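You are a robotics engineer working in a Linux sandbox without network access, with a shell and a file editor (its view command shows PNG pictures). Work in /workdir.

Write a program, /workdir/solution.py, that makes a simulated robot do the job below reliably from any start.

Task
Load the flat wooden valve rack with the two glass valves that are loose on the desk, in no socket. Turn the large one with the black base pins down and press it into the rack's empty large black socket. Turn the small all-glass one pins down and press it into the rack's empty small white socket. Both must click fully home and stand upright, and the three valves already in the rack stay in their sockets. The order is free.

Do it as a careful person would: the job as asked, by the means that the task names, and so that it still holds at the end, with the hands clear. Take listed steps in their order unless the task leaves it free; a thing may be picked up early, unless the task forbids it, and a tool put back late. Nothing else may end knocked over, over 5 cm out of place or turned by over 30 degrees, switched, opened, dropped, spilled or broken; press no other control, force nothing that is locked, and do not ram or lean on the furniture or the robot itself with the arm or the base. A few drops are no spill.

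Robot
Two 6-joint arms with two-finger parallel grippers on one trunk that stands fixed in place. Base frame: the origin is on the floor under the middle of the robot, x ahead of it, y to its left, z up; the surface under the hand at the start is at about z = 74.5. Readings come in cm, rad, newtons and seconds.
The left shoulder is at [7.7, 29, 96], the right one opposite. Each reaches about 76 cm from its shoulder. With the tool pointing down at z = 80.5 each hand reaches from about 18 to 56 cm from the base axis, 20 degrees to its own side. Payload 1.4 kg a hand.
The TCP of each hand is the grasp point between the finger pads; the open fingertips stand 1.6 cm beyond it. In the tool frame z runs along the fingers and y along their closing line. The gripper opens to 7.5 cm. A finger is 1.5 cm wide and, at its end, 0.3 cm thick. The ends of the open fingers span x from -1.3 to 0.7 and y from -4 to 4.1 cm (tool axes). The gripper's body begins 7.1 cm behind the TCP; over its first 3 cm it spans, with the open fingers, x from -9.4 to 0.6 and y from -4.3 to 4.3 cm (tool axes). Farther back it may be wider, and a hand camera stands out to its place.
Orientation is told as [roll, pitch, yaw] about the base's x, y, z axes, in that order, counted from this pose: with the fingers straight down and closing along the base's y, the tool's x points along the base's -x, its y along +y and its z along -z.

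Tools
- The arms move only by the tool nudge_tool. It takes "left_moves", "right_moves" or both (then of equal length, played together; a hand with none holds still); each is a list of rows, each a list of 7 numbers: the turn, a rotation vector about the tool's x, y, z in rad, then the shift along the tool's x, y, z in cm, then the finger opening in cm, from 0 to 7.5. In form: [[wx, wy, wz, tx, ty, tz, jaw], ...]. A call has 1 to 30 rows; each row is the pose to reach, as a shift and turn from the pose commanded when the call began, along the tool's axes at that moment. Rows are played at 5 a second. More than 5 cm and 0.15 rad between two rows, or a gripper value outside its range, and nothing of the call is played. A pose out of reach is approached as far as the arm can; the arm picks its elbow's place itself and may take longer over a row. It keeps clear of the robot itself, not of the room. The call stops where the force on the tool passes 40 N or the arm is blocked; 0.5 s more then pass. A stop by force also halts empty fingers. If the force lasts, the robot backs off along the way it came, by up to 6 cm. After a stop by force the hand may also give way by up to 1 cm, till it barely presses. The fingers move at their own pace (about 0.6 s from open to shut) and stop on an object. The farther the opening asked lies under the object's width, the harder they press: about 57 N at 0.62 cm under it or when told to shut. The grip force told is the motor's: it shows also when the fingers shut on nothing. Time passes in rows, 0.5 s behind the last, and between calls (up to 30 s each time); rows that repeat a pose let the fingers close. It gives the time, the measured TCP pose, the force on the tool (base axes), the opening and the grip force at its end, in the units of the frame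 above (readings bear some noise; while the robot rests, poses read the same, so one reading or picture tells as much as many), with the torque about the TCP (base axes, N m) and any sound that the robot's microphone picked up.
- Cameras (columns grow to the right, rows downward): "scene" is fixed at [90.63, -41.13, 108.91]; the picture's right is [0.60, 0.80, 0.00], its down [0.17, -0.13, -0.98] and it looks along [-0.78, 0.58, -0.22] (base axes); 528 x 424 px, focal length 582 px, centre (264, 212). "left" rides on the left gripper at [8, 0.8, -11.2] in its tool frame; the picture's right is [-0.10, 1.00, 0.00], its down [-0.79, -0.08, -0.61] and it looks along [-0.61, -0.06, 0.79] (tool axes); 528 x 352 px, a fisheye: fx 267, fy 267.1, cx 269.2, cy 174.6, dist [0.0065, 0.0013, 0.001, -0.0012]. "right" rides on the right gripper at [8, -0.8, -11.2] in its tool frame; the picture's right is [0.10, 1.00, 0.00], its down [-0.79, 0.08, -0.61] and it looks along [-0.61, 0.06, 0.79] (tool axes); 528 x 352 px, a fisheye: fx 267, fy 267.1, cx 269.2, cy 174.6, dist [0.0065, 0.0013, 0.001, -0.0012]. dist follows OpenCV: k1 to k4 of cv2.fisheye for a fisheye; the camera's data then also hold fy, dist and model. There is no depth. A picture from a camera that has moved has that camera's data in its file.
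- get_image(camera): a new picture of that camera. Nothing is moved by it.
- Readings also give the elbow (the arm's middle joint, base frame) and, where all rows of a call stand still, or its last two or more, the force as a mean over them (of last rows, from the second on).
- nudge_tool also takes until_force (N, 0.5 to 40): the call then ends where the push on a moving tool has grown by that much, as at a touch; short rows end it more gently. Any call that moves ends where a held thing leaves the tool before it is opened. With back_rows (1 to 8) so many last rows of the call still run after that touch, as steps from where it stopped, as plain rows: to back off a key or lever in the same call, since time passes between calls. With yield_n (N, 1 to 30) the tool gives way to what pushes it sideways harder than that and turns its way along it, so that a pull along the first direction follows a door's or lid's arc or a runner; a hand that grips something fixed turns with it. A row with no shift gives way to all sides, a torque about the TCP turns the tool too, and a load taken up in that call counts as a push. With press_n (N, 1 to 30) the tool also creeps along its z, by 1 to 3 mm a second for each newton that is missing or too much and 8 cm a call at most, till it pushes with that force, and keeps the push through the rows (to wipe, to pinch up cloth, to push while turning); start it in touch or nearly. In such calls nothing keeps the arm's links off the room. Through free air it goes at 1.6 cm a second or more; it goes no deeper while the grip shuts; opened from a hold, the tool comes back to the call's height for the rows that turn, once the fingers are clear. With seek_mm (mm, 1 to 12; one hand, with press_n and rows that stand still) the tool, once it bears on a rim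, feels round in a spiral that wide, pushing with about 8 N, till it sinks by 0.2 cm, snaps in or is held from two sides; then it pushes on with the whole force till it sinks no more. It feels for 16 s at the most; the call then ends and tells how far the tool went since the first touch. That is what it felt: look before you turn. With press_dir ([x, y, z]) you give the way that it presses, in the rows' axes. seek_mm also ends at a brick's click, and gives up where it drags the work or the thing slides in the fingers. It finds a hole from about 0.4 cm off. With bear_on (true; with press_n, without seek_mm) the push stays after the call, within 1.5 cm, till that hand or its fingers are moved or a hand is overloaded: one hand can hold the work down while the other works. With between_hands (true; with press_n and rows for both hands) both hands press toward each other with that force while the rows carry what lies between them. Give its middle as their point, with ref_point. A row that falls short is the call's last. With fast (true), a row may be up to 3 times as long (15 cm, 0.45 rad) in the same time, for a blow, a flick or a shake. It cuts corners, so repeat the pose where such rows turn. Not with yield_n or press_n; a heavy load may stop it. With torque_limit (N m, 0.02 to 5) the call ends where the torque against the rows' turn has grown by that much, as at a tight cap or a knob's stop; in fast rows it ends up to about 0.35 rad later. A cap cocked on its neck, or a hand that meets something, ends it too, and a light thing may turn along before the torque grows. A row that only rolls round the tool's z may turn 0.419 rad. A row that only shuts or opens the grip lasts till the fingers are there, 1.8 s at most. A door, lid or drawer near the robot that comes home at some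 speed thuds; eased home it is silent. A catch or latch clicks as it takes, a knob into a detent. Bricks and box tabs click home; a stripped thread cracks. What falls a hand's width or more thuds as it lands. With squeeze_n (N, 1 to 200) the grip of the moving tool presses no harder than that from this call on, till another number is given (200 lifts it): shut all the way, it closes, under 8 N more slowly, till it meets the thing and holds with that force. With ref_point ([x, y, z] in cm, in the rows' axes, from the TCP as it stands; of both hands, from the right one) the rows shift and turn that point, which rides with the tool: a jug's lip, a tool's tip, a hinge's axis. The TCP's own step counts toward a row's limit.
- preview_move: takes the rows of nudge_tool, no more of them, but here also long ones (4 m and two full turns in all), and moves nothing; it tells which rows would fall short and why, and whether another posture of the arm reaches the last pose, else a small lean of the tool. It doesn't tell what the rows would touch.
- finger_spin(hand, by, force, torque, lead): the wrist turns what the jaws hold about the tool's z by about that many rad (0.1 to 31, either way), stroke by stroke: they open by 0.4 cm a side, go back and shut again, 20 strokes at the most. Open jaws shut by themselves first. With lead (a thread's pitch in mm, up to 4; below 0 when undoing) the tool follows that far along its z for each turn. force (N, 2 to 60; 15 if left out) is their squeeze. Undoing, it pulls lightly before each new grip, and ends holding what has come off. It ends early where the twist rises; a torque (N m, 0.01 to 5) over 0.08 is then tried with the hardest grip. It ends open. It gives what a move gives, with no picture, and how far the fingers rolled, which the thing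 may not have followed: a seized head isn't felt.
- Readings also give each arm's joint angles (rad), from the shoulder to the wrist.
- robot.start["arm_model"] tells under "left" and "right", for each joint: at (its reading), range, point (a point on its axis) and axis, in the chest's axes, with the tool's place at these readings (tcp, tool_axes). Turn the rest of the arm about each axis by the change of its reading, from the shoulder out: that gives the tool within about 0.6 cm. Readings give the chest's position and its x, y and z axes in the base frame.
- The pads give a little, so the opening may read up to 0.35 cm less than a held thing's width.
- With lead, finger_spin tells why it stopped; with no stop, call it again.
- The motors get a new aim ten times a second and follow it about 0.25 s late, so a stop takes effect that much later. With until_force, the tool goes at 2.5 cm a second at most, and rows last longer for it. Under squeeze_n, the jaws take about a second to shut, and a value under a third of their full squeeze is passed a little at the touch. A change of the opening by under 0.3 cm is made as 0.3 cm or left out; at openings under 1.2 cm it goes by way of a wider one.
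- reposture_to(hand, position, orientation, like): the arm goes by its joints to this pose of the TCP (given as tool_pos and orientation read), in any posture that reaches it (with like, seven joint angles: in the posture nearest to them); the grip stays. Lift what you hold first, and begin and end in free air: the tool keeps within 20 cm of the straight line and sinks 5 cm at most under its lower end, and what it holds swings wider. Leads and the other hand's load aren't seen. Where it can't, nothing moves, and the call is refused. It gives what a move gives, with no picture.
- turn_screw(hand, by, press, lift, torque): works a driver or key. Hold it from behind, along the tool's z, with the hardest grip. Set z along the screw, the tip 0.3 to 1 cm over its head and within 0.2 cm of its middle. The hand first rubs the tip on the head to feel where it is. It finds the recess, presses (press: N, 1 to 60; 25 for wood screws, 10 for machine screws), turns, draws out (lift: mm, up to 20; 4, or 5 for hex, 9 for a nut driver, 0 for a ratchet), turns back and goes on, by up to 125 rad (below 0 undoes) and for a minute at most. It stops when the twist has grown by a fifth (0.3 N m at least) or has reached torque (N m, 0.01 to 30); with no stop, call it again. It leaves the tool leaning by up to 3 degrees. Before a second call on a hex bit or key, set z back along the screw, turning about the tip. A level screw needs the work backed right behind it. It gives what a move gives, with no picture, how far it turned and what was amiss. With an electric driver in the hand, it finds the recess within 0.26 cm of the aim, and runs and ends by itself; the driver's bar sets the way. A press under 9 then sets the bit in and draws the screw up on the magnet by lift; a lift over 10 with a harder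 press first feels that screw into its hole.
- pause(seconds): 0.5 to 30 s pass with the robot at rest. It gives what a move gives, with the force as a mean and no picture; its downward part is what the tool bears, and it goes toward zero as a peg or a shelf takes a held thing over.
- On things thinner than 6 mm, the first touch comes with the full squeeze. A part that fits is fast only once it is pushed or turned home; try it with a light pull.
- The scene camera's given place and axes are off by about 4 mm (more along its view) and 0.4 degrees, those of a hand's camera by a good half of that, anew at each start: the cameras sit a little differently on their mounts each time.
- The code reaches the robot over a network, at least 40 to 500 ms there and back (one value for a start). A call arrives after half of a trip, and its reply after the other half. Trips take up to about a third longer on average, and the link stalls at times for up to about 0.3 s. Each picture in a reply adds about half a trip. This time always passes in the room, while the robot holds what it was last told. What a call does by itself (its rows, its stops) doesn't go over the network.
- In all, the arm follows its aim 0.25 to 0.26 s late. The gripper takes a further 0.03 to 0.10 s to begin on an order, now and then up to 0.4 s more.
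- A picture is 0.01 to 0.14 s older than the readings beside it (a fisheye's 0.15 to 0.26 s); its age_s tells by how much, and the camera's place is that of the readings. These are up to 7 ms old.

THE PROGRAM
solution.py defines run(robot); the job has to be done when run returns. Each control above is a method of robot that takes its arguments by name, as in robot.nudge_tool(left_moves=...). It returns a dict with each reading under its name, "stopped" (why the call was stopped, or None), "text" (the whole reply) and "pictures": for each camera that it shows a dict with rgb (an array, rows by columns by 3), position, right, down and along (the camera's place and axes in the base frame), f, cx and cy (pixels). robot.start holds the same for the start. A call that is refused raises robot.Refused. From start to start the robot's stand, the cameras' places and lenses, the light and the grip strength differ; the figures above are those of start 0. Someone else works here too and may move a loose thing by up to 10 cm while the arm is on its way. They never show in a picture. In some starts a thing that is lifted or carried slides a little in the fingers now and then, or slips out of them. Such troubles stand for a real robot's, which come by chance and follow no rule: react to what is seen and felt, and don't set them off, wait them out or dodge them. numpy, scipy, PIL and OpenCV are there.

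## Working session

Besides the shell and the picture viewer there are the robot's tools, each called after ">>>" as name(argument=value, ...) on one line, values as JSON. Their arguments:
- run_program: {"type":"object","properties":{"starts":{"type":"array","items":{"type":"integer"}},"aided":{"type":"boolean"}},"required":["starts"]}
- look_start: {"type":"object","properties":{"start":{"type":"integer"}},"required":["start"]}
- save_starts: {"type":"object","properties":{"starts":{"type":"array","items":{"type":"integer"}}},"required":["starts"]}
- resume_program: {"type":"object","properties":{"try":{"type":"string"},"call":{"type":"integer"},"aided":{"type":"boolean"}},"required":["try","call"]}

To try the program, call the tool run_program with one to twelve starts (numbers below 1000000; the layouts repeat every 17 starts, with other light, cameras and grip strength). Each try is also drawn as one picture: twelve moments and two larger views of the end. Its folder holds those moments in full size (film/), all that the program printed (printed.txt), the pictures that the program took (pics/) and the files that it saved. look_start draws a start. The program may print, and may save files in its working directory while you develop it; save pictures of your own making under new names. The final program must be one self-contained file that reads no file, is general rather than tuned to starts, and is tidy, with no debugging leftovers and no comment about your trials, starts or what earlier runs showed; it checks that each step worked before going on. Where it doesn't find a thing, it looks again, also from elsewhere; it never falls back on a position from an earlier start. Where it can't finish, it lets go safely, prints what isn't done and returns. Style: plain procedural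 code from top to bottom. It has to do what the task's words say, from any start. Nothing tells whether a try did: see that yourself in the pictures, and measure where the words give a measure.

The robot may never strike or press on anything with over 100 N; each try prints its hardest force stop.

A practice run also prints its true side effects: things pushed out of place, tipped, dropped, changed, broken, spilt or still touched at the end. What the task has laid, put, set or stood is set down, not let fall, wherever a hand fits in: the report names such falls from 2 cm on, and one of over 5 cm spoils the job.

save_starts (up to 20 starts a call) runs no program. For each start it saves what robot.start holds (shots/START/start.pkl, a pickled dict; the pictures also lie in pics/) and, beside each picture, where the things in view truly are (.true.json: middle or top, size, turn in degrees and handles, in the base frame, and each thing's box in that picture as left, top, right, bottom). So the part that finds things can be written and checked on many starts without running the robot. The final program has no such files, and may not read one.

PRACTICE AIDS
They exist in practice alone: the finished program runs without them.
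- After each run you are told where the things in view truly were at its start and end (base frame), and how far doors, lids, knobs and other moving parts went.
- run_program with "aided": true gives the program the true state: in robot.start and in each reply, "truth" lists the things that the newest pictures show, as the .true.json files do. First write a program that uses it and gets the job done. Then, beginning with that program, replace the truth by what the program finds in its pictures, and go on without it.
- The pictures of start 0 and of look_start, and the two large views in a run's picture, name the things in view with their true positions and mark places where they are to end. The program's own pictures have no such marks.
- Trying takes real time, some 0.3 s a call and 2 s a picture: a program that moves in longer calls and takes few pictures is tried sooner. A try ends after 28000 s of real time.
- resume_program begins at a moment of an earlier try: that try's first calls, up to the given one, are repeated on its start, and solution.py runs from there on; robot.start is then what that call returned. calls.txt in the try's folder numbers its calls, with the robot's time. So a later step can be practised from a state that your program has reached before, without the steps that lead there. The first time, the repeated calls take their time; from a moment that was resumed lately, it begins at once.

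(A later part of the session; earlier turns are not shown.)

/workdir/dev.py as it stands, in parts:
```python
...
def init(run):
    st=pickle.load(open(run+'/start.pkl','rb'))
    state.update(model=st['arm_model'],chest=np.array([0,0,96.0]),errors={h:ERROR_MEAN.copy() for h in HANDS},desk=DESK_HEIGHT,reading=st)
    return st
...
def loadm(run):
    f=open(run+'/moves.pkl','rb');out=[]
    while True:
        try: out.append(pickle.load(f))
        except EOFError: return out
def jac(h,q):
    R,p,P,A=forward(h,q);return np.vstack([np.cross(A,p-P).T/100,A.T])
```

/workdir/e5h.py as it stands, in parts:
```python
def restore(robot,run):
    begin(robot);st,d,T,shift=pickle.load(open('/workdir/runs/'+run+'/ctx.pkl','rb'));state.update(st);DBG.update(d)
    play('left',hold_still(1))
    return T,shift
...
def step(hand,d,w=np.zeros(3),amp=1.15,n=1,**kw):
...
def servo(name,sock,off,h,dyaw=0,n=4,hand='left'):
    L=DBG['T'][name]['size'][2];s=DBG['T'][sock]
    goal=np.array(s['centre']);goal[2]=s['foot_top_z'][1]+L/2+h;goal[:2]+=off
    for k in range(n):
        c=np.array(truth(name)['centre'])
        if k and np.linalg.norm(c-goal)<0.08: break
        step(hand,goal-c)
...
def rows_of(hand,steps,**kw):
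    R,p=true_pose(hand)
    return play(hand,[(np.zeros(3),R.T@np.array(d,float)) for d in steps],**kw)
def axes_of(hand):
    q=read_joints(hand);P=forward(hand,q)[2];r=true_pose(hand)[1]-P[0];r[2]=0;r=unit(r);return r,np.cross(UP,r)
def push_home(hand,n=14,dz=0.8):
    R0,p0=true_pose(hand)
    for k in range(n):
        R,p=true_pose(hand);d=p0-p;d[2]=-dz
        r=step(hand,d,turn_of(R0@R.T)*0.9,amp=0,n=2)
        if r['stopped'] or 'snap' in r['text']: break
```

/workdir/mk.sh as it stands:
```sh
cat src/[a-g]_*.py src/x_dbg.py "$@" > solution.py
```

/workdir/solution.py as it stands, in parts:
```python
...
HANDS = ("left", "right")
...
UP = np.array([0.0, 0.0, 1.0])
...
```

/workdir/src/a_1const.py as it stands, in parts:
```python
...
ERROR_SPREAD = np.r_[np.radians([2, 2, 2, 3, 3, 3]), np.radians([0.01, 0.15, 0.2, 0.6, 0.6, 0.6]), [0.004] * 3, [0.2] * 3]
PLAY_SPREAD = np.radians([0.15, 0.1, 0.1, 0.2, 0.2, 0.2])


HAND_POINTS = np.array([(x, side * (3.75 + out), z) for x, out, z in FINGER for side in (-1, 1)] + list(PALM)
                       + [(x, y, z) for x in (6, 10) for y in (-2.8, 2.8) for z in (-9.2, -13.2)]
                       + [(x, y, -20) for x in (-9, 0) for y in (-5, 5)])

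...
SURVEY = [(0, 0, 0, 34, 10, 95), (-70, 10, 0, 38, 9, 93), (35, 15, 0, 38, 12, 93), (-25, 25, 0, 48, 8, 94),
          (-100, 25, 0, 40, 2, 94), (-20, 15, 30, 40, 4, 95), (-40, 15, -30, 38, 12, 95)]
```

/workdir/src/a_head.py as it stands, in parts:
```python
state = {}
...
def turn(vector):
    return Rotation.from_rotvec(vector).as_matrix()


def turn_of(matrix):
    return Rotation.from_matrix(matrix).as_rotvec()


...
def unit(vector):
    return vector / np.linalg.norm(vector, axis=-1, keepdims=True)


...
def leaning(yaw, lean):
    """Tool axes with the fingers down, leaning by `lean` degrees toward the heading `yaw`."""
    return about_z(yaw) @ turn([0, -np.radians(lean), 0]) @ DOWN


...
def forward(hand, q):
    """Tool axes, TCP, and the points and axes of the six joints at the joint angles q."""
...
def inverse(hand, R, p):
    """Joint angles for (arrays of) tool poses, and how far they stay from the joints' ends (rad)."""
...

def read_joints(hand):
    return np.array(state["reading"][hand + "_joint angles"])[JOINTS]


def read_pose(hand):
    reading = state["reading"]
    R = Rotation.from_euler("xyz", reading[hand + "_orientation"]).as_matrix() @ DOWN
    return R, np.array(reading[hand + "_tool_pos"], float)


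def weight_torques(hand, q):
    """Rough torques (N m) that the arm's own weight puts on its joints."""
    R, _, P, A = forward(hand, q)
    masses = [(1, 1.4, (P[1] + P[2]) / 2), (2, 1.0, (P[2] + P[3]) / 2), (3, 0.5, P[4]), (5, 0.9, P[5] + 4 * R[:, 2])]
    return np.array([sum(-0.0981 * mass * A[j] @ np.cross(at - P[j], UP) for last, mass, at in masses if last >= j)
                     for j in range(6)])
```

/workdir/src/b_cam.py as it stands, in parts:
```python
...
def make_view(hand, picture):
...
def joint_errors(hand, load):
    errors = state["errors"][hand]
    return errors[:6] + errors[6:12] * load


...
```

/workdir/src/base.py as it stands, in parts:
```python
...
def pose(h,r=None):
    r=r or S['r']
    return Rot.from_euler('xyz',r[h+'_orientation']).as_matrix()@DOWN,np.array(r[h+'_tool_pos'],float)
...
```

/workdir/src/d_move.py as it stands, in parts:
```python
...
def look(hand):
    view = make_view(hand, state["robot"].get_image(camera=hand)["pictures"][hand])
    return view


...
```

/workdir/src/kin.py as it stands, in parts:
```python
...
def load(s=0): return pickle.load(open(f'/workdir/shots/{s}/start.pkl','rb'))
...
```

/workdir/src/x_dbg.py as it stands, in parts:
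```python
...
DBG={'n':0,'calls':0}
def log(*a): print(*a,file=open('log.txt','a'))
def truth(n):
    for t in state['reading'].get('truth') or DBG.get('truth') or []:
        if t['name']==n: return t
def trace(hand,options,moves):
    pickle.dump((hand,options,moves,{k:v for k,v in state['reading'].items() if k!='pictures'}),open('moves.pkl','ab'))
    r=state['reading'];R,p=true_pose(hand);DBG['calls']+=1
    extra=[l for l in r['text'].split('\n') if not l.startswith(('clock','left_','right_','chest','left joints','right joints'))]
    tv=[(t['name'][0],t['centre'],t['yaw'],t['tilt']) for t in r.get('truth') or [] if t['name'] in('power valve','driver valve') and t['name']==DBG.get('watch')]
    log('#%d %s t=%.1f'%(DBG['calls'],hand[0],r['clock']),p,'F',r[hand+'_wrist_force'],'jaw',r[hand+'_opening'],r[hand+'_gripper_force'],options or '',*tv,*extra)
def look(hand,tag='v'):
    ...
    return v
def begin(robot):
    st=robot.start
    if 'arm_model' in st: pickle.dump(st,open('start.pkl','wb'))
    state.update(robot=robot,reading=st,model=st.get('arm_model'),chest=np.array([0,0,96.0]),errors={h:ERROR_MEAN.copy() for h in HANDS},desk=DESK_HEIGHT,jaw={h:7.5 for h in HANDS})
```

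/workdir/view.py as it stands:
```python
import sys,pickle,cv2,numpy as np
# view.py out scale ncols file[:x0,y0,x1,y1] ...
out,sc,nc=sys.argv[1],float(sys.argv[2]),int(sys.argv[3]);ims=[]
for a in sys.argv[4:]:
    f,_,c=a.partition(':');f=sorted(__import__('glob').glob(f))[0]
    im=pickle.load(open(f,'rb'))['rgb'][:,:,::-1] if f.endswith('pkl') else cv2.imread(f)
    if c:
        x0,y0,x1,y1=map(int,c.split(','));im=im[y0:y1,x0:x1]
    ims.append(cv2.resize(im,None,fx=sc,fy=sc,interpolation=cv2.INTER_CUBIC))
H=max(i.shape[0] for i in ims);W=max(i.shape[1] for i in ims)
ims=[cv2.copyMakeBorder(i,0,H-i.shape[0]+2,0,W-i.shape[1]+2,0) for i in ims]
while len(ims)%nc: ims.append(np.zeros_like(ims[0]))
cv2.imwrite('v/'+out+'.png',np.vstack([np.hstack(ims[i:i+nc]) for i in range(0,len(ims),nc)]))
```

```bash
cd /workdir && grep -v look runs/016_start0/log.txt | tail -32 | cut -c1-200| sed -e "s/('d',//"; python3 view.py a 1.0 3 "runs/016_start0/s015*" "runs/016_start0/s016*" "runs/016_start0/s017*" "runs/016_start0/s018*" "runs/016_start0/s019*" "runs/016_start0/s025*" "runs/016_start0/s026*" "runs/016_start0/s027*" "runs/016_start0/s028*"
```

```text
#31 l t=59.9 [ 30.13  36.2  100.06] F [1.9, -0.1, 0.9] jaw 7.5 0.1 
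[547 357 233 219 316 359 434 596 356 255 188 308 380 458]
socket [51.72  5.42 78.32  0.47] [0.66 7.04 0.43 0.78 1.03 0.7 ]
socket [ 52.33  -5.37  77.63 233.67] [2.   0.6  0.69 0.52 0.75 0.51]
shift [-1.28  0.42  0.02] 74.61679230322886
#32 r t=70.5 [ 36.69 -11.55  91.85] F [0.1, -0.7, 1.4] jaw 7.5 0.1   [38.0, -12.0, 77.3], -90.0, 180)
#33 r t=72.6 [ 35.36 -12.38  83.8 ] F [0.0, -0.4, 1.2] jaw 7.5 0.1   [38.0, -12.0, 77.3], -90.0, 180)
#35 r t=75.5 [ 36.41 -11.88  78.75] F [-3.0, -3.0, 1.1] jaw 7.5 0.1   [38.0, -12.0, 77.3], -90.0, 180)
#36 r t=76.8 [ 37.12 -11.5   79.18] F [-2.6, -1.8, -0.1] jaw 7.5 0.1   [38.0, -12.0, 77.3], -90.0, 180)
#37 r t=78.1 [ 37.17 -11.5   79.15] F [0.1, 1.5, 0.4] jaw 7.5 0.1   [38.0, -12.0, 77.3], -90.0, 180)
#38 r t=79.4 [ 36.85 -11.67  78.94] F [-1.3, 0.4, 0.0] jaw 7.5 0.2   [38.0, -12.0, 77.3], -90.0, 180)
#39 r t=80.7 [ 36.85 -11.59  79.  ] F [1.8, 0.4, -0.1] jaw 7.5 0.0   [38.0, -12.0, 77.3], -90.0, 180)
#41 r t=85.0 [ 36.86 -11.57  79.01] F [0.5, 0.7, -0.1] jaw 1.95 27.0 {'squeeze_n': 30}  [37.9, -11.9, 77.4], -92.0, 180)
#42 r t=87.7 [ 36.85 -11.71  92.54] F [0.3, -0.1, -2.0] jaw 1.95 27.3   [37.7, -12.0, 91.2], -92.0, 179)
handover [41.57  8.   99.37] [-0.18 -0.98  0.09] 0.36342430132405323
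#44 r t=92.2 [ 40.73   3.86 101.19] F [0.7, 0.4, 2.0] jaw 1.95 27.0   [42.2, 5.5, 101.3], -178.0, 94)
#45 r t=93.5 [40.69  3.79 99.66] F [0.2, 0.8, 0.9] jaw 1.95 27.1   [42.2, 5.5, 99.7], -177.0, 95)
#46 l t=97.4 [ 41.76  13.67 102.33] F [-4.3, -1.4, -0.1] jaw 7.5 0.1   [42.2, 5.5, 99.7], -177.0, 95)
#47 l t=98.9 [ 41.78  10.02 100.93] F [4.6, 0.9, -0.8] jaw 7.5 0.0   [42.2, 5.5, 99.7], -177.0, 95)
#48 l t=100.2 [ 41.52   9.99 101.35] F [4.8, 0.2, 0.5] jaw 7.5 0.0   [42.2, 5.5, 99.7], -177.0, 95)
#51 l t=103.5 [41.08  6.48 99.73] F [5.1, 0.9, -0.4] jaw 4.99 0.0   [42.2, 5.4, 99.7], -177.0, 95)
#52 l t=104.8 [41.13  6.53 99.47] F [2.7, 0.6, -0.1] jaw 4.99 0.1   [42.2, 5.4, 99.7], -177.0, 95)
#53 l t=106.1 [41.13  6.53 99.47] F [1.8, 0.4, -0.6] jaw 4.99 0.0   [42.2, 5.4, 99.6], -177.0, 95)
#54 l t=107.4 [41.17  6.55 99.43] F [-3.2, 0.3, -0.2] jaw 4.99 0.1   [42.2, 5.4, 99.6], -177.0, 95)
#58 l t=111.6 [41.22  6.46 99.49] F [-0.7, 0.1, -0.6] jaw 1.93 37.5 {'squeeze_n': 40}  [42.2, 5.4, 99.6], -177.0, 95)
#61 r t=114.9 [40.68  3.76 99.61] F [-0.2, 1.2, 2.5] jaw 5.46 0.1   [42.2, 5.4, 99.6], -177.0, 95)
#62 r t=117.0 [37.74 -1.45 98.91] F [2.2, 2.2, -1.8] jaw 5.46 0.1   [42.2, 5.4, 99.6], -177.0, 95)
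#65 r t=122.3 [ 30.22 -35.98  99.97] F [1.7, 1.0, -1.2] jaw 5.46 0.0   [42.2, 5.4, 99.6], -177.0, 95)
#66 l t=127.0 [52.34 -5.36 87.93] F [-0.7, 0.2, 1.2] jaw 1.93 37.9   [53.3, -6.0, 87.3], -10.0, 0)
#68 l t=129.4 [52.28 -5.14 82.7 ] F [-4.2, 2.7, 0.3] jaw 1.93 37.1   [53.3, -5.9, 82.1], -10.0, 0)
#69 l t=130.7 [52.13 -5.18 82.31] F [-3.2, 4.0, 0.2] jaw 1.93 37.7   [53.2, -5.9, 81.6], -10.0, 0)
#70 l t=132.0 [52.34 -5.33 82.46] F [-0.6, 1.2, 1.1] jaw 1.93 37.6   [53.4, -6.0, 81.8], -10.0, 0)
```

View /workdir/v/a.png

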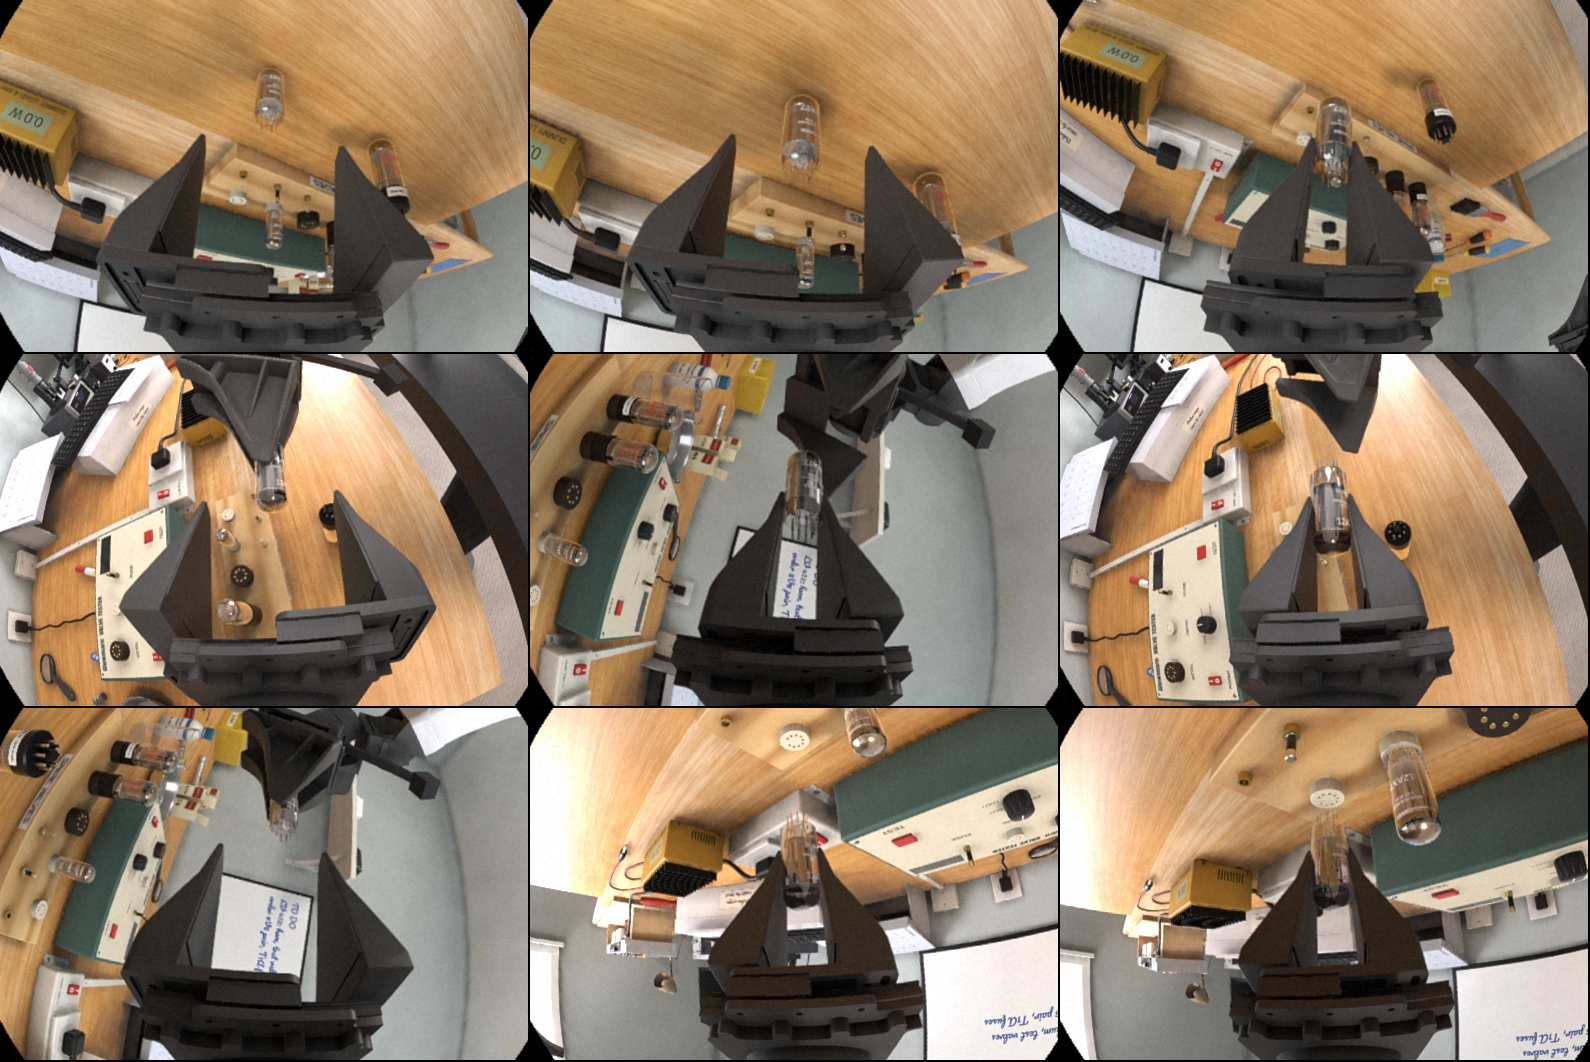

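```bash
cd /workdir && cat > e5.py <<'E'
def run(robot):
    T,shift=restore(robot,'016_start0')
    step('left',[0,0,0])
    r,t=axes_of('left')
    servo('driver valve','right noval rack socket',(-0.45*r+0.15*t)[:2],0.3,n=4)
    step('left',[0,0,-1.2]-0.15*r,amp=0,n=5)
    at=0
    for k in range(10):
        to=0.65*(-1)**k
        rows_of('left',[(to-at)*s*t+0.1*s*r for s in(.2,.4,.6,.8,1,1)]);at=to
        if truth('driver valve')['centre'][2]<80.25: break
    rows_of('left',[-at*t]*2)
    if truth('driver valve')['centre'][2]<80.25: push_home('left')
    look('left','in')
E
sh mk.sh e5h.py e5.py
```

```text
(no output)
```

>>> resume_program(try="016_start0", call=71, aided=true)

```text
start 0: the program ran to its end; ended at 171 s after 19 calls; force stops 0; side effects: preamp valve is still touched; picture: runs/017_start0/film.png
truly, at the start (base frame, cm): right octal rack socket middle [53.0, 5.0, 77.5], turned -90.0 degrees; right noval rack socket middle [53.5, -6.0, 77.1], turned -90.0 degrees; power valve middle [38.0, 2.0, 79.2], turned -90.0 degrees; driver valve middle [38.0, -12.0, 77.3], turned -90.0 degrees; spare rectifier valve middle [53.0, 11.0, 81.5], turned -90.0 degrees; spare power valve middle [53.0, 17.0, 81.7], turned -90.0 degrees; glass fuse middle [48.7, 1.0, 77.9], turned -90.0 degrees; blackened fuse middle [48.7, -3.5, 77.9], turned -90.0 degrees; valve rack middle [51.5, 5.0, 75.6], turned -90.0 degrees; spare preamp valve middle [53.5, -0.5, 79.8], turned -90.0 degrees; glass beaker middle [58.0, 25.5, 80.0], turned -90.0 degrees; valve type knob middle [66.1, 7.0, 82.9], turned to -0.0 degrees (shut -50.0, open 100.0); dummy load middle [55.7, -34.0, 78.1], turned -90.0 degrees; lid middle [62.5, 36.0, 85.3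], turned -80.0 degrees; speaker plug middle [47.8, -42.0, 75.2], turned -177.0 degrees; amplifier plug middle [65.5, -22.8, 79.3], turned -90.0 degrees
truly, at the end (base frame, cm): right octal rack socket middle [53.0, 5.0, 77.5], turned -90.0 degrees; right noval rack socket middle [53.5, -6.0, 77.1], turned -90.0 degrees; driver valve middle [54.0, -6.3, 80.5], turned -10.0 degrees; spare preamp valve middle [53.5, -0.5, 79.8], turned -90.0 degrees; blackened fuse middle [48.7, -3.5, 77.9], turned -90.0 degrees; glass fuse middle [48.7, 1.0, 77.9], turned -90.0 degrees; valve rack middle [51.5, 5.0, 75.6], turned -90.0 degrees; test button middle [66.7, -4.5, 82.2], slid to -0.0 (shut 0.0, open 0.2); spare rectifier valve middle [53.0, 11.0, 81.5], turned -90.0 degrees; power valve middle [38.0, 2.0, 79.2], turned -90.0 degrees; valve type knob middle [66.1, 7.0, 82.9], turned to -0.0 degrees (shut -50.0, open 100.0); amplifier plug middle [65.5, -22.8, 79.3], turned -90.0 degrees; valve tester middle [72.0, 4.5, 78.2], turned -90.0 degrees; spare power valve middle [53.0, 17.0, 81.7], turned -90.0 degrees; dummy load middle [55.7, -34.0, 78.1], turned -90.0 degrees; speaker plug middle [47.8, -42.0, 75.2], turned -177.0 degrees
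truly, parts that move: valve type knob turns from -50 (shut) to 100 (open) degrees: -0 at the start, -0 to -0 on the way, -0 at the end; test button slides from 0 (shut) to 2 (open) mm: -0 at the start, -0 to -0 on the way, -0 at the end; bench outlet switch turns from -12 (shut) to 12 (open) degrees: -12 at the start, -12 to -12 on the way, -12 at the end
```

```bash
cd /workdir && cat runs/017_start0/log.txt | cut -c1-200| sed -e "s/jaw.*('d',//"
```

```text
#72 l t=133.6 [52.34 -5.33 82.46] F [-2.0, 1.0, 0.5]  [53.4, -6.0, 81.8], -10.0, 0)
#73 l t=135.9 [52.33 -5.46 82.35] F [-1.3, 0.0, 0.0]  [53.3, -6.2, 81.6], -10.0, 0)
#74 l t=138.2 [52.31 -4.93 81.4 ] F [1.4, -0.7, -0.4]  [53.2, -5.9, 80.6], -10.0, 0)
#75 l t=140.6 [52.24 -4.76 81.16] F [2.2, -2.3, -0.1]  [53.2, -5.6, 80.4], -11.0, 0)
#76 l t=142.8 [52.11 -4.63 81.13] F [-0.5, 0.6, 0.6]  [53.0, -5.5, 80.4], -10.0, 0)
#77 l t=145.1 [52.41 -4.7  81.89] F [-3.0, 2.5, 0.4]  [53.3, -5.6, 81.2], -10.0, 0)
#78 l t=147.4 [52.58 -4.82 81.54] F [0.1, -0.5, 1.8]  [53.5, -5.8, 80.8], -10.0, 1)
#79 l t=149.5 [52.76 -4.47 81.27] F [-5.3, 2.7, 0.8]  [53.7, -5.4, 80.6], -10.0, 0)
#80 l t=151.6 [52.31 -5.11 81.21] F [-2.4, 2.9, 1.6]  [53.4, -5.8, 80.5], -10.0, 0)
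#81 l t=153.7 [53.04 -4.66 81.4 ] F [-3.5, 2.6, -0.5]  [53.9, -5.6, 80.6], -10.0, 1)
#82 l t=155.8 [52.46 -5.36 81.3 ] F [-3.3, 2.5, 0.8]  [53.6, -6.0, 80.6], -10.0, 1)
#83 l t=157.9 [53.14 -4.67 81.29] F [-6.1, 3.7, -1.2]  [54.0, -5.5, 80.6], -10.0, 1)
#84 l t=160.0 [52.53 -5.41 81.19] F [-4.7, 3.7, 0.3]  [53.6, -6.1, 80.5], -10.0, 1)
#85 l t=162.1 [53.32 -4.8  81.19] F [-5.3, 3.4, 0.9]  [54.2, -5.7, 80.5], -10.0, 1)
#86 l t=164.2 [52.81 -5.48 81.15] F [-4.3, 4.2, 0.4]  [53.8, -6.2, 80.5], -10.0, 1)
#87 l t=166.4 [53.45 -4.9  81.21] F [-6.0, 3.2, 0.6]  [54.3, -5.8, 80.6], -10.0, 1)
#88 l t=168.5 [52.93 -5.72 81.23] F [-5.4, 3.0, 0.5]  [54.0, -6.3, 80.5], -10.0, 1)
#89 l t=169.8 [53.12 -5.38 81.17] F [-5.4, 4.7, 0.1]  [54.0, -6.3, 80.5], -10.0, 1)
#90 look 29 left in
```

```bash
cd /workdir && cat > k3.py <<'E'
from dev import *
init('runs/016_start0');state.update(pickle.load(open('runs/016_start0/ctx.pkl','rb'))[0])
M=loadm('runs/016_start0')+loadm(sys.argv[1]);h='left'
state['reading']=pickle.load(open('runs/016_start0/start.pkl','rb'));Rc,pc=read_pose(h);ql=read_joints(h);qcl=ql
for i,(hand,opt,mv,r) in enumerate(M):
    if hand!=h: continue
    w,t=np.array(mv[-1][:3]),np.array(mv[-1][3:6]);pc=pc+Rc@t;Rc=Rc@turn(w)
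    state['reading']=r;q=read_joints(h);qc=inverse(h,Rc,pc)[0];qm=inverse(h,*read_pose(h))[0]
    W=np.r_[r[h+'_wrist_force'],r[h+'_wrist_torque']]
    print(i,len(mv),'dcmd',np.degrees(qc-qcl).round(1),'e',np.degrees(qc-qm),'F',W[:3],np.degrees(qm-q).round(1) if i%8==0 else '')
    qcl=qc
E
python3 k3.py runs/017_start0 | tail -34
```

```text
13 12 dcmd [  8.1   0.9  -1.5  16.2 -23.2 -65.2] e [ 0.1   0.78 -0.35  0.31 -0.32 -0.35] F [-1.6  1.3 -0.1] 
14 12 dcmd [-9.9 -2.9  7.2 -9.6 -6.5 68.1] e [-0.12 -0.71  0.22 -0.14 -0.32  0.39] F [ 4.4 -0.8  1.1] 
15 9 dcmd [ 16.3 -13.6  16.5  -3.3  59.2  -3.2] e [ 0.26 -0.79  0.44 -0.3   0.41 -0.11] F [ 6.4 -4.9  1.4] 
16 8 dcmd [-52.2 -17.8   2.7  20.6 -32.1 -12.7] e [ 0.05 -0.04 -0.33  0.67 -0.37  0.12] F [ 1.9 -0.1  0.9] [-0.  -0.   0.  -0.   0.  -0.1]
28 15 dcmd [ 14.1  32.5 -15.6  -3.6 -58.9  80.3] e [ 0.1   0.57 -0.58  0.6  -0.57 -0.02] F [-4.3 -1.4 -0.1] 
29 3 dcmd [  5.6  -2.4   5.9 -13.4  -0.4  11.6] e [ 0.22 -0.7   0.24  0.01 -0.64 -0.1 ] F [ 4.6  0.9 -0.8] 
30 2 dcmd [ 0.1 -1.2  0.8 -0.3  0.  -0.3] e [ 0.19 -0.99  0.55 -0.21 -0.47 -0.03] F [4.8 0.2 0.5] 
31 6 dcmd [  5.4  -0.6   5.8 -14.9   1.1  10.7] e [ 0.22 -0.72  0.38 -0.42  0.44  0.41] F [ 5.1  0.9 -0.4] 
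32 2 dcmd [-0.   0.3 -0.1 -0.2  0.8  0.3] e [ 0.25 -0.38  0.02 -0.12  0.49  0.37] F [ 2.7  0.6 -0.1] [ 0.  -0.  -0.  -0.1  0.   0. ]
33 2 dcmd [-0.   0.4 -0.4  0.2  0.   0. ] e [ 0.3  -0.02 -0.33  0.03  0.51  0.48] F [ 1.8  0.4 -0.6] 
34 2 dcmd [-0.   0.4 -0.4  0.2  0.   0. ] e [ 0.22  0.27 -0.28 -0.38  0.29  0.42] F [-3.2  0.3 -0.2] 
35 3 dcmd [0. 0. 0. 0. 0. 0.] e [ 0.19  0.37 -0.39  0.04  0.3   0.08] F [-0.7  0.1 -0.6] 
39 19 dcmd [ 26.2  28.9 -44.5  -6.3  58.2 -94.8] e [ 0.06  0.46  0.21 -0.34  0.03 -0.31] F [-0.7  0.2  1.2] 
40 4 dcmd [-0.   2.7  7.5 -9.9 -0.  -0.2] e [ 0.14  0.85 -0.01 -0.45  0.11 -0.15] F [-4.2  2.7  0.3] [ 0.  -0.  -0.1  0.  -0.1 -0.1]
41 2 dcmd [ 0.1  0.3 -0.2 -0.1 -0.   0.1] e [ 0.14  0.71 -0.31 -0.39 -0.04 -0.14] F [-3.2  4.   0.2] 
42 2 dcmd [ 0.  -0.1 -0.1 -0.1 -0.   0.1] e [ 0.19  0.44 -0.05 -0.27  0.01 -0.08] F [-0.6  1.2  1.1] 
43 1 dcmd [0. 0. 0. 0. 0. 0.] e [ 0.22  0.48 -0.17 -0.19  0.09  0.03] F [-2.   1.   0.5] 
44 7 dcmd [0. 0. 0. 0. 0. 0.] e [ 0.15  0.36 -0.32  0.19  0.24  0.18] F [-1.3  0.   0. ] 
45 7 dcmd [-0.5 -0.2  2.6 -2.3 -0.3 -0.4] e [-0.01  0.2  -0.13  0.04  0.03 -0.06] F [ 1.4 -0.7 -0.4] 
46 7 dcmd [-0.3 -0.5  0.6 -0.2 -0.2 -0.2] e [-0.1  -0.2   0.08  0.13  0.02  0.1 ] F [ 2.2 -2.3 -0.1] 
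47 7 dcmd [-0.  -0.2 -0.3  0.5 -0.  -0. ] e [-0.06 -0.21 -0.47  0.34  0.05  0.07] F [-0.5  0.6  0.6] 
48 7 dcmd [-0.   0.4 -1.5  1.1 -0.  -0. ] e [-0.08  0.19 -0.41  0.17 -0.04  0.03] F [-3.   2.5  0.4] [ 0.1 -0.   0.1 -0.2  0.   0. ]
49 7 dcmd [-0.   0.8  1.4 -2.2 -0.  -0. ] e [-0.08  0.68  0.32 -0.48  0.03  0.07] F [ 0.1 -0.5  1.8] 
50 6 dcmd [-0.7  0.4 -0.8  0.4 -0.4 -0.5] e [-0.36  0.81 -0.4  -0.14 -0.41 -0.35] F [-5.3  2.7  0.8] 
51 6 dcmd [ 1.4  0.1 -0.  -0.1  0.9  1.1] e [ 0.26  0.67 -0.12 -0.38  0.34  0.46] F [-2.4  2.9  1.6] 
52 6 dcmd [-1.4  0.4 -1.   0.6 -0.9 -1.1] e [-0.22  0.71 -0.36  0.18 -0.11 -0.26] F [-3.5  2.6 -0.5] 
53 6 dcmd [ 1.4  0.1 -0.  -0.1  0.9  1.1] e [ 0.21  0.8  -0.35  0.06  0.38  0.43] F [-3.3  2.5  0.8] 
54 6 dcmd [-1.4  0.5 -1.   0.6 -0.9 -1.1] e [-0.23  0.76 -0.51  0.08 -0.32 -0.25] F [-6.1  3.7 -1.2] 
55 6 dcmd [ 1.4  0.1 -0.  -0.1  0.9  1.1] e [ 0.18  0.84 -0.6   0.1   0.31  0.38] F [-4.7  3.7  0.3] 
56 6 dcmd [-1.4  0.5 -1.   0.6 -0.9 -1.1] e [-0.18  0.77 -0.74  0.4  -0.28 -0.23] F [-5.3  3.4  0.9] [-0.1 -0.1  0.2 -0.1 -0.1 -0. ]
57 6 dcmd [ 1.4  0.1 -0.  -0.1  0.9  1.1] e [ 0.27  0.61 -0.27 -0.05  0.35  0.45] F [-4.3  4.2  0.4] 
58 6 dcmd [-1.4  0.5 -1.   0.6 -0.9 -1.1] e [-0.25  0.78 -0.56  0.21 -0.35 -0.32] F [-6.   3.2  0.6] 
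59 6 dcmd [ 1.4  0.1 -0.  -0.1  0.9  1.1] e [ 0.22  0.57 -0.17 -0.12  0.32  0.41] F [-5.4  3.   0.5] 
60 2 dcmd [-0.7  0.1 -0.2  0.2 -0.4 -0.5] e [-0.15  0.79 -0.67  0.24 -0.04 -0.06] F [-5.4  4.7  0.1] 
```

```bash
cd /workdir && cat > k4.py <<'E'
from dev import *
init('runs/007_start0');state.update(pickle.load(open('runs/007_start0/ctx.pkl','rb'))[0])
M=loadm('runs/012_start0')+loadm('runs/013_start0')+loadm('runs/014_start0');h='left'
state['reading']=M[1][3];Rc,pc=read_pose(h)
E=[];Tq=[];Q=[];Ws=[]
for hand,opt,mv,r in M[2:]:
    w,t=np.array(mv[-1][:3]),np.array(mv[-1][3:6]);pc=pc+Rc@t;Rc=Rc@turn(w)
    state['reading']=r;q=inverse(h,*read_pose(h))[0];e=inverse(h,Rc,pc)[0]-q
    W=np.r_[r.get(h+'_mean force',r[h+'_wrist_force']),r[h+'_wrist_torque']];tau=jac(h,q).T@W
    E.append(e);Tq.append(tau);Q.append(q);Ws.append(W)
E=np.array(E);Tq=np.array(Tq);E-=E[:40].mean(0)
for j in range(6):
    A=np.c_[E[:,j],np.ones(len(E))];c=np.linalg.lstsq(A,-Tq[:,j],rcond=None)[0];print(j,c,np.std(A@c+Tq[:,j]))
K=np.array([80,80,80,10,10,10])
for e,q,W in list(zip(E,Q,Ws))[50::3]:
    print(np.degrees(e),np.linalg.solve(jac(h,q).T,-K*e),W)
E
python3 k4.py
```

```text
0 [39.38 -0.04] 0.20457132151745389
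1 [70.33  0.39] 1.0243460648016203
2 [67.54  0.37] 0.8526395855720912
3 [5.56 0.01] 0.6055421821094684
4 [4.24 0.01] 0.07383052627808946
5 [ 7.95 -0.  ] 0.029736931314418142
[-0.03  1.25 -0.28 -0.08 -0.25 -0.03] [-8.4   4.42  1.76 -0.89 -1.73  0.04] [-0.86  0.3   2.34  0.08  0.14  0.02]
[ 0.05  3.34  1.11 -3.06 -0.24 -0.11] [-5.14  2.92 10.9   0.14  0.23  0.02] [-2.69  1.73 10.62  0.21  0.35  0.  ]
[-0.02  5.53  2.31 -5.45 -0.12 -0.19] [-4.39  2.3  19.45  0.85  1.53  0.02] [-4.15  2.55 18.51  0.25  0.54 -0.02]
[ 0.09  8.1   2.59 -6.9   0.19 -0.06] [-13.23   7.63  26.13   0.1    0.36  -0.06] [-11.35   6.46  25.56   0.21   0.51  -0.06]
[ 0.03  9.86  3.52 -9.11  0.56  0.2 ] [-12.29   7.14  33.24   0.67   1.46  -0.15] [-11.57   6.99  32.03   0.23   0.61  -0.16]
[ 0.3   7.66  2.5  -3.85  1.09  0.6 ] [-12.82   8.5   23.43  -0.47  -0.22  -0.29] [-11.03   6.28  22.39   0.16   0.38  -0.16]
[0.24 4.87 1.79 0.85 1.33 0.72] [-7.96  5.7  13.4  -0.78 -0.74 -0.3 ] [-5.51  3.89 12.81 -0.16  0.15 -0.19]
[0.31 2.42 0.65 4.68 1.29 0.72] [-7.65  5.73  3.71 -1.55 -2.09 -0.29] [-2.35  1.77  3.67 -0.21 -0.08 -0.18]
[ 0.28  0.19 -0.03  5.49  0.96 -0.15] [-3.27  2.85 -2.76 -1.32 -1.75 -0.1 ] [-0.26  0.96  0.17 -0.32 -0.23 -0.04]
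[ 0.14 -1.81 -0.3   2.68  0.17 -1.29] [ 5.05 -2.72 -5.55  0.04  0.38  0.18] [ 1.67 -1.43 -0.5  -0.28 -0.23  0.13]
[ 0.17 -3.55 -0.78 -0.71 -0.14 -0.94] [11.06 -5.84 -8.07  1.02  2.03  0.14] [ 5.46 -3.22 -2.91 -0.24 -0.32  0.11]
```

```bash
cd /workdir && cp -r src src_old1 && python3 - <<'E'
import re
s=open('src/a_head.py').read()
a=s.index('def read_joints');b=s.index('def read_pose')
s=s[:a]+s[b:]
s=s.replace('''def weight_torques''','''def read_joints(hand):
    """The joint angles that belong to the tool's reading, which is finer than the joints' own."""
    return inverse(hand, *read_pose(hand))[0]


def weight_torques''')
open('src/a_head.py','w').write(s)
s=open('src/a_1const.py').read()
s=s.replace('''PLAY_SPREAD = np.radians([0.15, 0.1, 0.1, 0.2, 0.2, 0.2])
''','''PLAY_SPREAD = np.radians([0.15, 0.1, 0.1, 0.2, 0.2, 0.2])

# The joints' stiffness (N m per rad), and how far friction keeps each behind its aim (rad).
STIFFNESS = np.array([80.0, 80, 80, 10, 10, 10])
STICK = np.radians([0.2, 0.68, 0.36, 0.25, 0.25, 0.25])
''')
open('src/a_1const.py','w').write(s)
s=open('src/x_dbg.py').read()
s=s.replace("def begin(robot):","def begin(robot,fresh=True):")
s+='''    if fresh: state.update(aim={h:read_joints(h) for h in HANDS},lead={h:np.zeros(6) for h in HANDS})
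'''
s=s.replace("""*tv,*extra)""","""*tv,*extra,*(['e',np.degrees(state['aim'][hand]-read_joints(hand)).round(1)] if DBG.get('e') else []))""")
open('src/x_dbg.py','w').write(s)
E
cat > src/d_move.py <<'E'
# ---------------------------------------------------------------- moving

def true_pose(hand):
    q = read_joints(hand)
    return forward(hand, q + joint_errors(hand, weight_torques(hand, q)))[:2]


def as_read(hand, R, p):
    """The joint readings at which the tool truly has the given pose."""
    q = inverse(hand, R, p)[0]
    return q - joint_errors(hand, weight_torques(hand, q))


def play(hand, aims, **options):
    """Aims the motors at each of the joint vectors in turn. False if the move was stopped."""
    R, p = forward(hand, state["aim"][hand])[:2]
    moves = [[float(v) for v in (*turn_of(R.T @ Rk), *(R.T @ (pk - p)), state["jaw"][hand])]
             for Rk, pk in (forward(hand, q)[:2] for q in aims)]
    state["reading"] = state["robot"].nudge_tool(**{hand + "_moves": moves}, **options)
    state["aim"][hand] = read_joints(hand) if state["reading"]["stopped"] else aims[-1]
    trace(hand, options, moves) #DBG
    return not state["reading"]["stopped"]


def set_jaw(hand, opening, **options):
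    state["jaw"][hand] = opening
    return play(hand, [state["aim"][hand]] * 3, **options)


def spring(hand, q, force):
    """How far beyond q the motors must aim for the tool to press straight down with this force."""
    _, p, points, axes = forward(hand, q + joint_errors(hand, weight_torques(hand, q)))
    return np.cross(axes, p - points) @ UP * -force / 100 / STIFFNESS


def drive(hand, goals, force=0.0):
    """Takes the joints through the goals, aiming ahead by their friction and pressing down with a force."""
    aims, last, at = [], read_joints(hand), state["aim"][hand]
    for goal in goals:
        state["lead"][hand] = np.clip(state["lead"][hand] + 15 * (goal - last), -STICK, STICK)
        aim = goal + state["lead"][hand] + spring(hand, goal, force)
        (R0, p0), (R1, p1) = forward(hand, at)[:2], forward(hand, aim)[:2]
        count = int(max(np.linalg.norm(p1 - p0) / 4.8, np.linalg.norm(turn_of(R0.T @ R1)) / 0.145)) + 1
        aims += [at + (aim - at) * (k + 1) / count for k in range(count)]
        last, at = goal, aim
    return all(play(hand, aims[first:first + 28] + aims[first:first + 28][-1:]) for first in range(0, len(aims), 28))


def follow(hand, path, step):
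    """Follows a function from [0, 1] to joint readings in rows of at most `step` cm."""
    shares = np.linspace(0, 1, 21)
    poses = [forward(hand, path(s))[:2] for s in shares]
    effort = [max(np.linalg.norm(b[1] - a[1]) / step, np.linalg.norm(turn_of(a[0].T @ b[0])) / min(0.12, 0.06 * step))
              for a, b in zip(poses, poses[1:])]
    spent = np.r_[0, np.cumsum(effort) + 1e-9 * np.arange(1, 21)]
    marks = np.linspace(0, 1, int(1.3 * spent[-1]) + 3)[1:]
    eased = np.interp(marks, [0, 0.2, 0.7, 1], [0, 0.15, 0.85, 1])
    return drive(hand, [path(s) for s in np.interp(eased * spent[-1], spent, shares)])


def pose_error(hand, R, p):
    now = true_pose(hand)
    return np.linalg.norm(now[1] - p), np.degrees(np.linalg.norm(turn_of(now[0].T @ R)))


def move(hand, R, p, step=2.0, within=None):
    """Moves the tool in a straight line; with `within` (cm), corrects until it is that near."""
    for _ in range(5 if within else 1):
        R0, p0 = true_pose(hand)
        w = turn_of(R0.T @ R)
        if not follow(hand, lambda s: as_read(hand, R0 @ turn(s * w), p0 + s * (p - p0)), step):
            return False
        distance, angle = pose_error(hand, R, p)
        if not within or (distance < within and angle < 8 * within):
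            break
    return True


def travel(hand, R, p, step=3.5):
    """Moves the tool through free air by its joints, never lower than the ends of the way."""
    q0, q1 = read_joints(hand), as_read(hand, R, p)
    low = [(HAND_POINTS @ Rk.T + pk)[:, 2].min() for Rk, pk in (forward(hand, q)[:2] for q in (q0, q1))]

    def path(s):
        Rk, pk = forward(hand, q0 + s * (q1 - q0))[:2]
        return inverse(hand, Rk, pk + UP * max(0, low[0] + s * (low[1] - low[0]) - (HAND_POINTS @ Rk.T + pk)[:, 2].min()))[0]

    return follow(hand, path, step)


def look(hand):
    view = make_view(hand, state["robot"].get_image(camera=hand)["pictures"][hand])
    return view


def park(hand):
    travel(hand, leaning(0, 10), np.array([30.0, 36.0 if hand == "left" else -36.0, 100.0]))


def survey():
    """Takes pictures of the desk and the rack with both hands from many sides."""
    views = []
    park("left")
    for hand, side in (("right", -1), ("left", 1)):
        for yaw, lean, tip, x, y, z in SURVEY:
            travel(hand, leaning(side * yaw, lean) @ turn([np.radians(side * tip), 0, 0]), np.array([x, side * y + 3, z]))
            views.append(look(hand))
        park(hand)
    return views


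E
cat > e5h.py <<'E'
def restore(robot,run):
    begin(robot,False);st,d,T,shift=pickle.load(open('/workdir/runs/'+run+'/ctx.pkl','rb'));state.update(st);DBG.update(d)
    state['reading']=pickle.load(open('/workdir/runs/'+run+'/start.pkl','rb'));P={h:read_pose(h) for h in HANDS}
    f=open('/workdir/runs/'+run+'/moves.pkl','rb')
    while True:
        try: h,opt,mv,r=pickle.load(f)
        except EOFError: break
        R,p=P[h];P[h]=(R@turn(mv[-1][:3]),p+R@mv[-1][3:6])
    state.update(aim={h:inverse(h,*P[h])[0] for h in HANDS},lead={h:np.zeros(6) for h in HANDS});DBG['e']=1
    play('left',[state['aim']['left']])
    return T,shift
def axes_of(hand):
    q=read_joints(hand);P=forward(hand,q)[2];r=true_pose(hand)[1]-P[0];r[2]=0;r=unit(r);return r,np.cross(UP,r)
E
cat > e5.py <<'E'
def run(robot):
    T,shift=restore(robot,'016_start0');h='left'
    R,p=true_pose(h);c=np.array(truth('driver valve')['centre']);mid=p+[53.5,-6,80.4]-c;log('mid',mid)
    r,t=axes_of(h)
    g=mid-0.35*r+0.15*t+0.7*UP
    move(h,R,g,step=1,within=0.1)
    for k in range(8):
        g=g-0.25*UP;drive(h,[as_read(h,R,g)])
        if true_pose(h)[1][2]-g[2]>0.35: break
    z0=g[2]=true_pose(h)[1][2]
    for k in range(12):
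        goals=[]
        for s in(.2,.4,.6,.8,1):
            q=as_read(h,R,g+0.07*(k+s)*r);q[0]+=(-1)**k*0.011*(2*s-1 if k else s);goals.append(q)
        drive(h,goals,1.5);d=true_pose(h)[1]-mid;log('   r,t,z',np.array([d@r,d@t,d[2]]))
        if true_pose(h)[1][2]<z0-0.25: break
    else: return
    g=true_pose(h)[1];g-=t*((g-mid)@t)
    for F in(2,4,6,9,12,15,18,21,24):
        g[2]=true_pose(h)[1][2]
        if not drive(h,[as_read(h,R,g)]*2,F) or 'snap' in state['reading']['text']: break
    look('left','in')
E
sh mk.sh e5h.py e5.py
```

```text
(no output)
```

>>> resume_program(try="016_start0", call=71, aided=true)

```text
start 0: the program ran to its end; ended at 174 s after 23 calls; force stops 0; side effects: preamp valve is still touched; picture: runs/018_start0/film.png
truly, at the start (base frame, cm): right octal rack socket middle [53.0, 5.0, 77.5], turned -90.0 degrees; right noval rack socket middle [53.5, -6.0, 77.1], turned -90.0 degrees; power valve middle [38.0, 2.0, 79.2], turned -90.0 degrees; driver valve middle [38.0, -12.0, 77.3], turned -90.0 degrees; spare rectifier valve middle [53.0, 11.0, 81.5], turned -90.0 degrees; spare power valve middle [53.0, 17.0, 81.7], turned -90.0 degrees; glass fuse middle [48.7, 1.0, 77.9], turned -90.0 degrees; blackened fuse middle [48.7, -3.5, 77.9], turned -90.0 degrees; valve rack middle [51.5, 5.0, 75.6], turned -90.0 degrees; spare preamp valve middle [53.5, -0.5, 79.8], turned -90.0 degrees; glass beaker middle [58.0, 25.5, 80.0], turned -90.0 degrees; valve type knob middle [66.1, 7.0, 82.9], turned to -0.0 degrees (shut -50.0, open 100.0); dummy load middle [55.7, -34.0, 78.1], turned -90.0 degrees; lid middle [62.5, 36.0, 85.3], turned -80.0 degrees; speaker plug middle [47.8, -42.0, 75.2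], turned -177.0 degrees; amplifier plug middle [65.5, -22.8, 79.3], turned -90.0 degrees
truly, at the end (base frame, cm): right octal rack socket middle [52.9, 5.0, 77.5], turned -90.0 degrees; right noval rack socket middle [53.4, -6.0, 77.1], turned -90.0 degrees; driver valve middle [53.4, -6.0, 80.4], turned -10.0 degrees; spare preamp valve middle [53.4, -0.5, 79.8], turned -90.0 degrees; blackened fuse middle [48.6, -3.5, 77.9], turned -90.0 degrees; glass fuse middle [48.6, 1.0, 77.9], turned -90.0 degrees; valve rack middle [51.4, 5.0, 75.6], turned -90.0 degrees; test button middle [66.7, -4.5, 82.2], slid to -0.0 (shut 0.0, open 0.2); spare rectifier valve middle [53.0, 11.0, 81.5], turned -90.0 degrees; power valve middle [38.0, 2.0, 79.2], turned -90.0 degrees; valve type knob middle [66.1, 7.0, 82.9], turned to -0.0 degrees (shut -50.0, open 100.0); amplifier plug middle [65.5, -22.8, 79.3], turned -90.0 degrees; valve tester middle [72.0, 4.5, 78.2], turned -90.0 degrees; spare power valve middle [53.0, 17.0, 81.7], turned -90.0 degrees; dummy load middle [55.7, -34.0, 78.1], turned -90.0 degrees; speaker plug middle [47.8, -42.0, 75.2], turned -177.0 degrees
truly, parts that move: valve type knob turns from -50 (shut) to 100 (open) degrees: -0 at the start, -0 to -0 on the way, -0 at the end; test button slides from 0 (shut) to 2 (open) mm: -0 at the start, -0 to -0 on the way, -0 at the end
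```

```bash
cd /workdir && cat runs/018_start0/log.txt | cut -c1-200| sed -e "s/jaw.*('d',//"
```

```text
#72 l t=133.6 [52.37 -5.33 82.46] F [-1.1, 0.6, -0.1]  [53.4, -6.0, 81.8], -10.0, 0) e [ 0.2  0.5 -0.1 -0.2  0.1  0. ]
mid [52.47 -5.33 81.06]
#73 l t=135.4 [52.11 -4.83 81.38] F [5.3, -3.7, -1.2]  [52.9, -5.7, 80.6], -10.0, 0) e [-0.2 -0.8 -0.1 -0.2 -0.2 -0.2]
#74 l t=136.9 [51.94 -4.97 81.45] F [0.9, 0.3, -0.2]  [52.9, -5.7, 80.6], -10.0, 0) e [ 0.  -0.8 -0.5 -0.2  0.1  0.2]
#75 l t=138.4 [52.25 -4.96 81.63] F [-0.8, 0.1, 0.4]  [53.1, -5.8, 80.8], -10.0, 0) e [-0.2 -0.9 -0.2 -0.4 -0.2 -0. ]
#76 l t=139.9 [52.14 -5.07 81.59] F [3.3, -2.1, -0.1]  [53.1, -5.9, 80.8], -10.0, 0) e [ 0.  -0.7  0.1 -0.1 -0.1  0.2]
#77 l t=141.4 [52.31 -4.85 81.61] F [0.8, -1.5, 0.2]  [53.1, -5.8, 80.8], -10.0, 0) e [-0.1 -0.8 -0.5  0.3  0.1 -0.2]
#78 l t=142.8 [52.18 -5.11 81.35] F [0.4, -0.5, 1.4]  [53.2, -5.9, 80.7], -10.0, 1) e [ 0.1  0.7 -0.1  0.4  0.   0.3]
#79 l t=144.1 [52.24 -4.89 81.28] F [-2.7, 1.0, 0.7]  [53.1, -5.8, 80.6], -10.0, 0) e [-0.1  0.8 -0.6  0.2  0.3  0.1]
#80 l t=145.4 [52.23 -5.1  81.19] F [-3.4, 3.1, 2.4]  [53.3, -5.8, 80.5], -10.0, 1) e [ 0.   0.8 -0.2 -0.4 -0.  -0.3]
#81 l t=146.7 [52.4  -4.96 81.1 ] F [0.0, -0.1, 1.4]  [53.3, -5.9, 80.4], -10.0, 1) e [-0.1  1.   0.4 -0.3 -0.3 -0. ]
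#82 l t=148.0 [52.44 -5.26 81.15] F [-1.3, 1.4, 3.4]  [53.5, -6.0, 80.5], -10.0, 1) e [ 0.1  1.2  0.6 -0.1 -0.4  0.2]
#83 l t=150.2 [52.16 -5.38 81.19] F [-4.2, 4.1, 1.1]  [53.3, -6.0, 80.5], -10.0, 1) e [ 0.3  1.3 -0.   1.4 -0.8 -0. ]
   r,t,z [-0.22 -0.22  0.12]
#84 l t=152.2 [52.52 -4.98 81.12] F [-3.0, 0.2, 2.2]  [53.4, -6.0, 80.5], -10.0, 1) e [-0.5  1.2  0.1  1.2  0.4  0.1]
   r,t,z [-0.17  0.31  0.06]
#85 l t=154.3 [52.27 -5.4  81.11] F [-5.1, 5.6, 1.7]  [53.4, -6.0, 80.5], -10.0, 1) e [ 0.4  1.2  0.2  1.1 -0.  -0.3]
   r,t,z [-0.12 -0.17  0.05]
#86 l t=156.5 [52.53 -5.02 81.12] F [-3.2, 1.2, 2.4]  [53.4, -6.0, 80.5], -10.0, 0) e [-0.5  1.1  0.4  0.6  0.3 -0. ]
   r,t,z [-0.13  0.29  0.06]
#87 l t=158.6 [52.3  -5.41 81.1 ] F [-2.0, 2.2, 3.9]  [53.4, -6.0, 80.4], -10.0, 0) e [ 0.4  1.2  0.2  0.7 -0.1  0. ]
   r,t,z [-0.08 -0.16  0.04]
#88 l t=160.7 [52.53 -5.02 81.05] F [-5.6, 3.5, 2.0]  [53.4, -6.0, 80.4], -10.0, 0) e [-0.6  1.5 -0.4  1.1  0.1  0. ]
   r,t,z [-0.14  0.29 -0.01]
#89 l t=162.8 [52.26 -5.41 81.07] F [-5.8, 6.0, 1.9]  [53.4, -6.0, 80.4], -10.0, 0) e [ 0.4  1.6 -0.6  1.1 -0.3  0. ]
   r,t,z [-0.12 -0.19  0.01]
#90 l t=164.9 [52.56 -5.04 81.07] F [-7.1, 3.9, 1.8]  [53.4, -6.0, 80.4], -10.0, 0) e [-0.5  1.5 -0.4  0.8  0.3  0.1]
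   r,t,z [-0.1   0.29  0.  ]
#91 l t=167.0 [52.33 -5.44 81.04] F [-1.5, 1.8, 3.2]  [53.4, -6.0, 80.4], -10.0, 0) e [ 0.4  1.5 -0.3  0.7 -0.1  0.1]
   r,t,z [-0.04 -0.17 -0.03]
#92 l t=169.2 [52.62 -5.04 81.06] F [-7.6, 3.8, 2.5]  [53.4, -6.0, 80.4], -10.0, 1) e [-0.5  1.3  0.3 -0.3  0.4  0. ]
   r,t,z [-0.05  0.32 -0.  ]
#93 l t=171.3 [52.35 -5.43 81.05] F [-5.4, 6.7, 3.2]  [53.4, -6.0, 80.4], -10.0, 1) e [ 0.5  1.4 -0.1  0.   0.2  0.2]
   r,t,z [-0.03 -0.15 -0.01]
#94 l t=173.4 [52.65 -5.08 81.08] F [-1.7, -0.2, 2.9]  [53.4, -6.0, 80.4], -10.0, 1) e [-0.6  1.3  0.3 -0.5  0.1 -0.1]
   r,t,z [-0.    0.31  0.01]
```

```bash
cd /workdir && sed -i 's/for k in range(12):/for k in range(4):/; s/    else: return//; s/0.011\*/0.024*/' e5.py && sh mk.sh e5h.py e5.py
```

```text
(no output)
```

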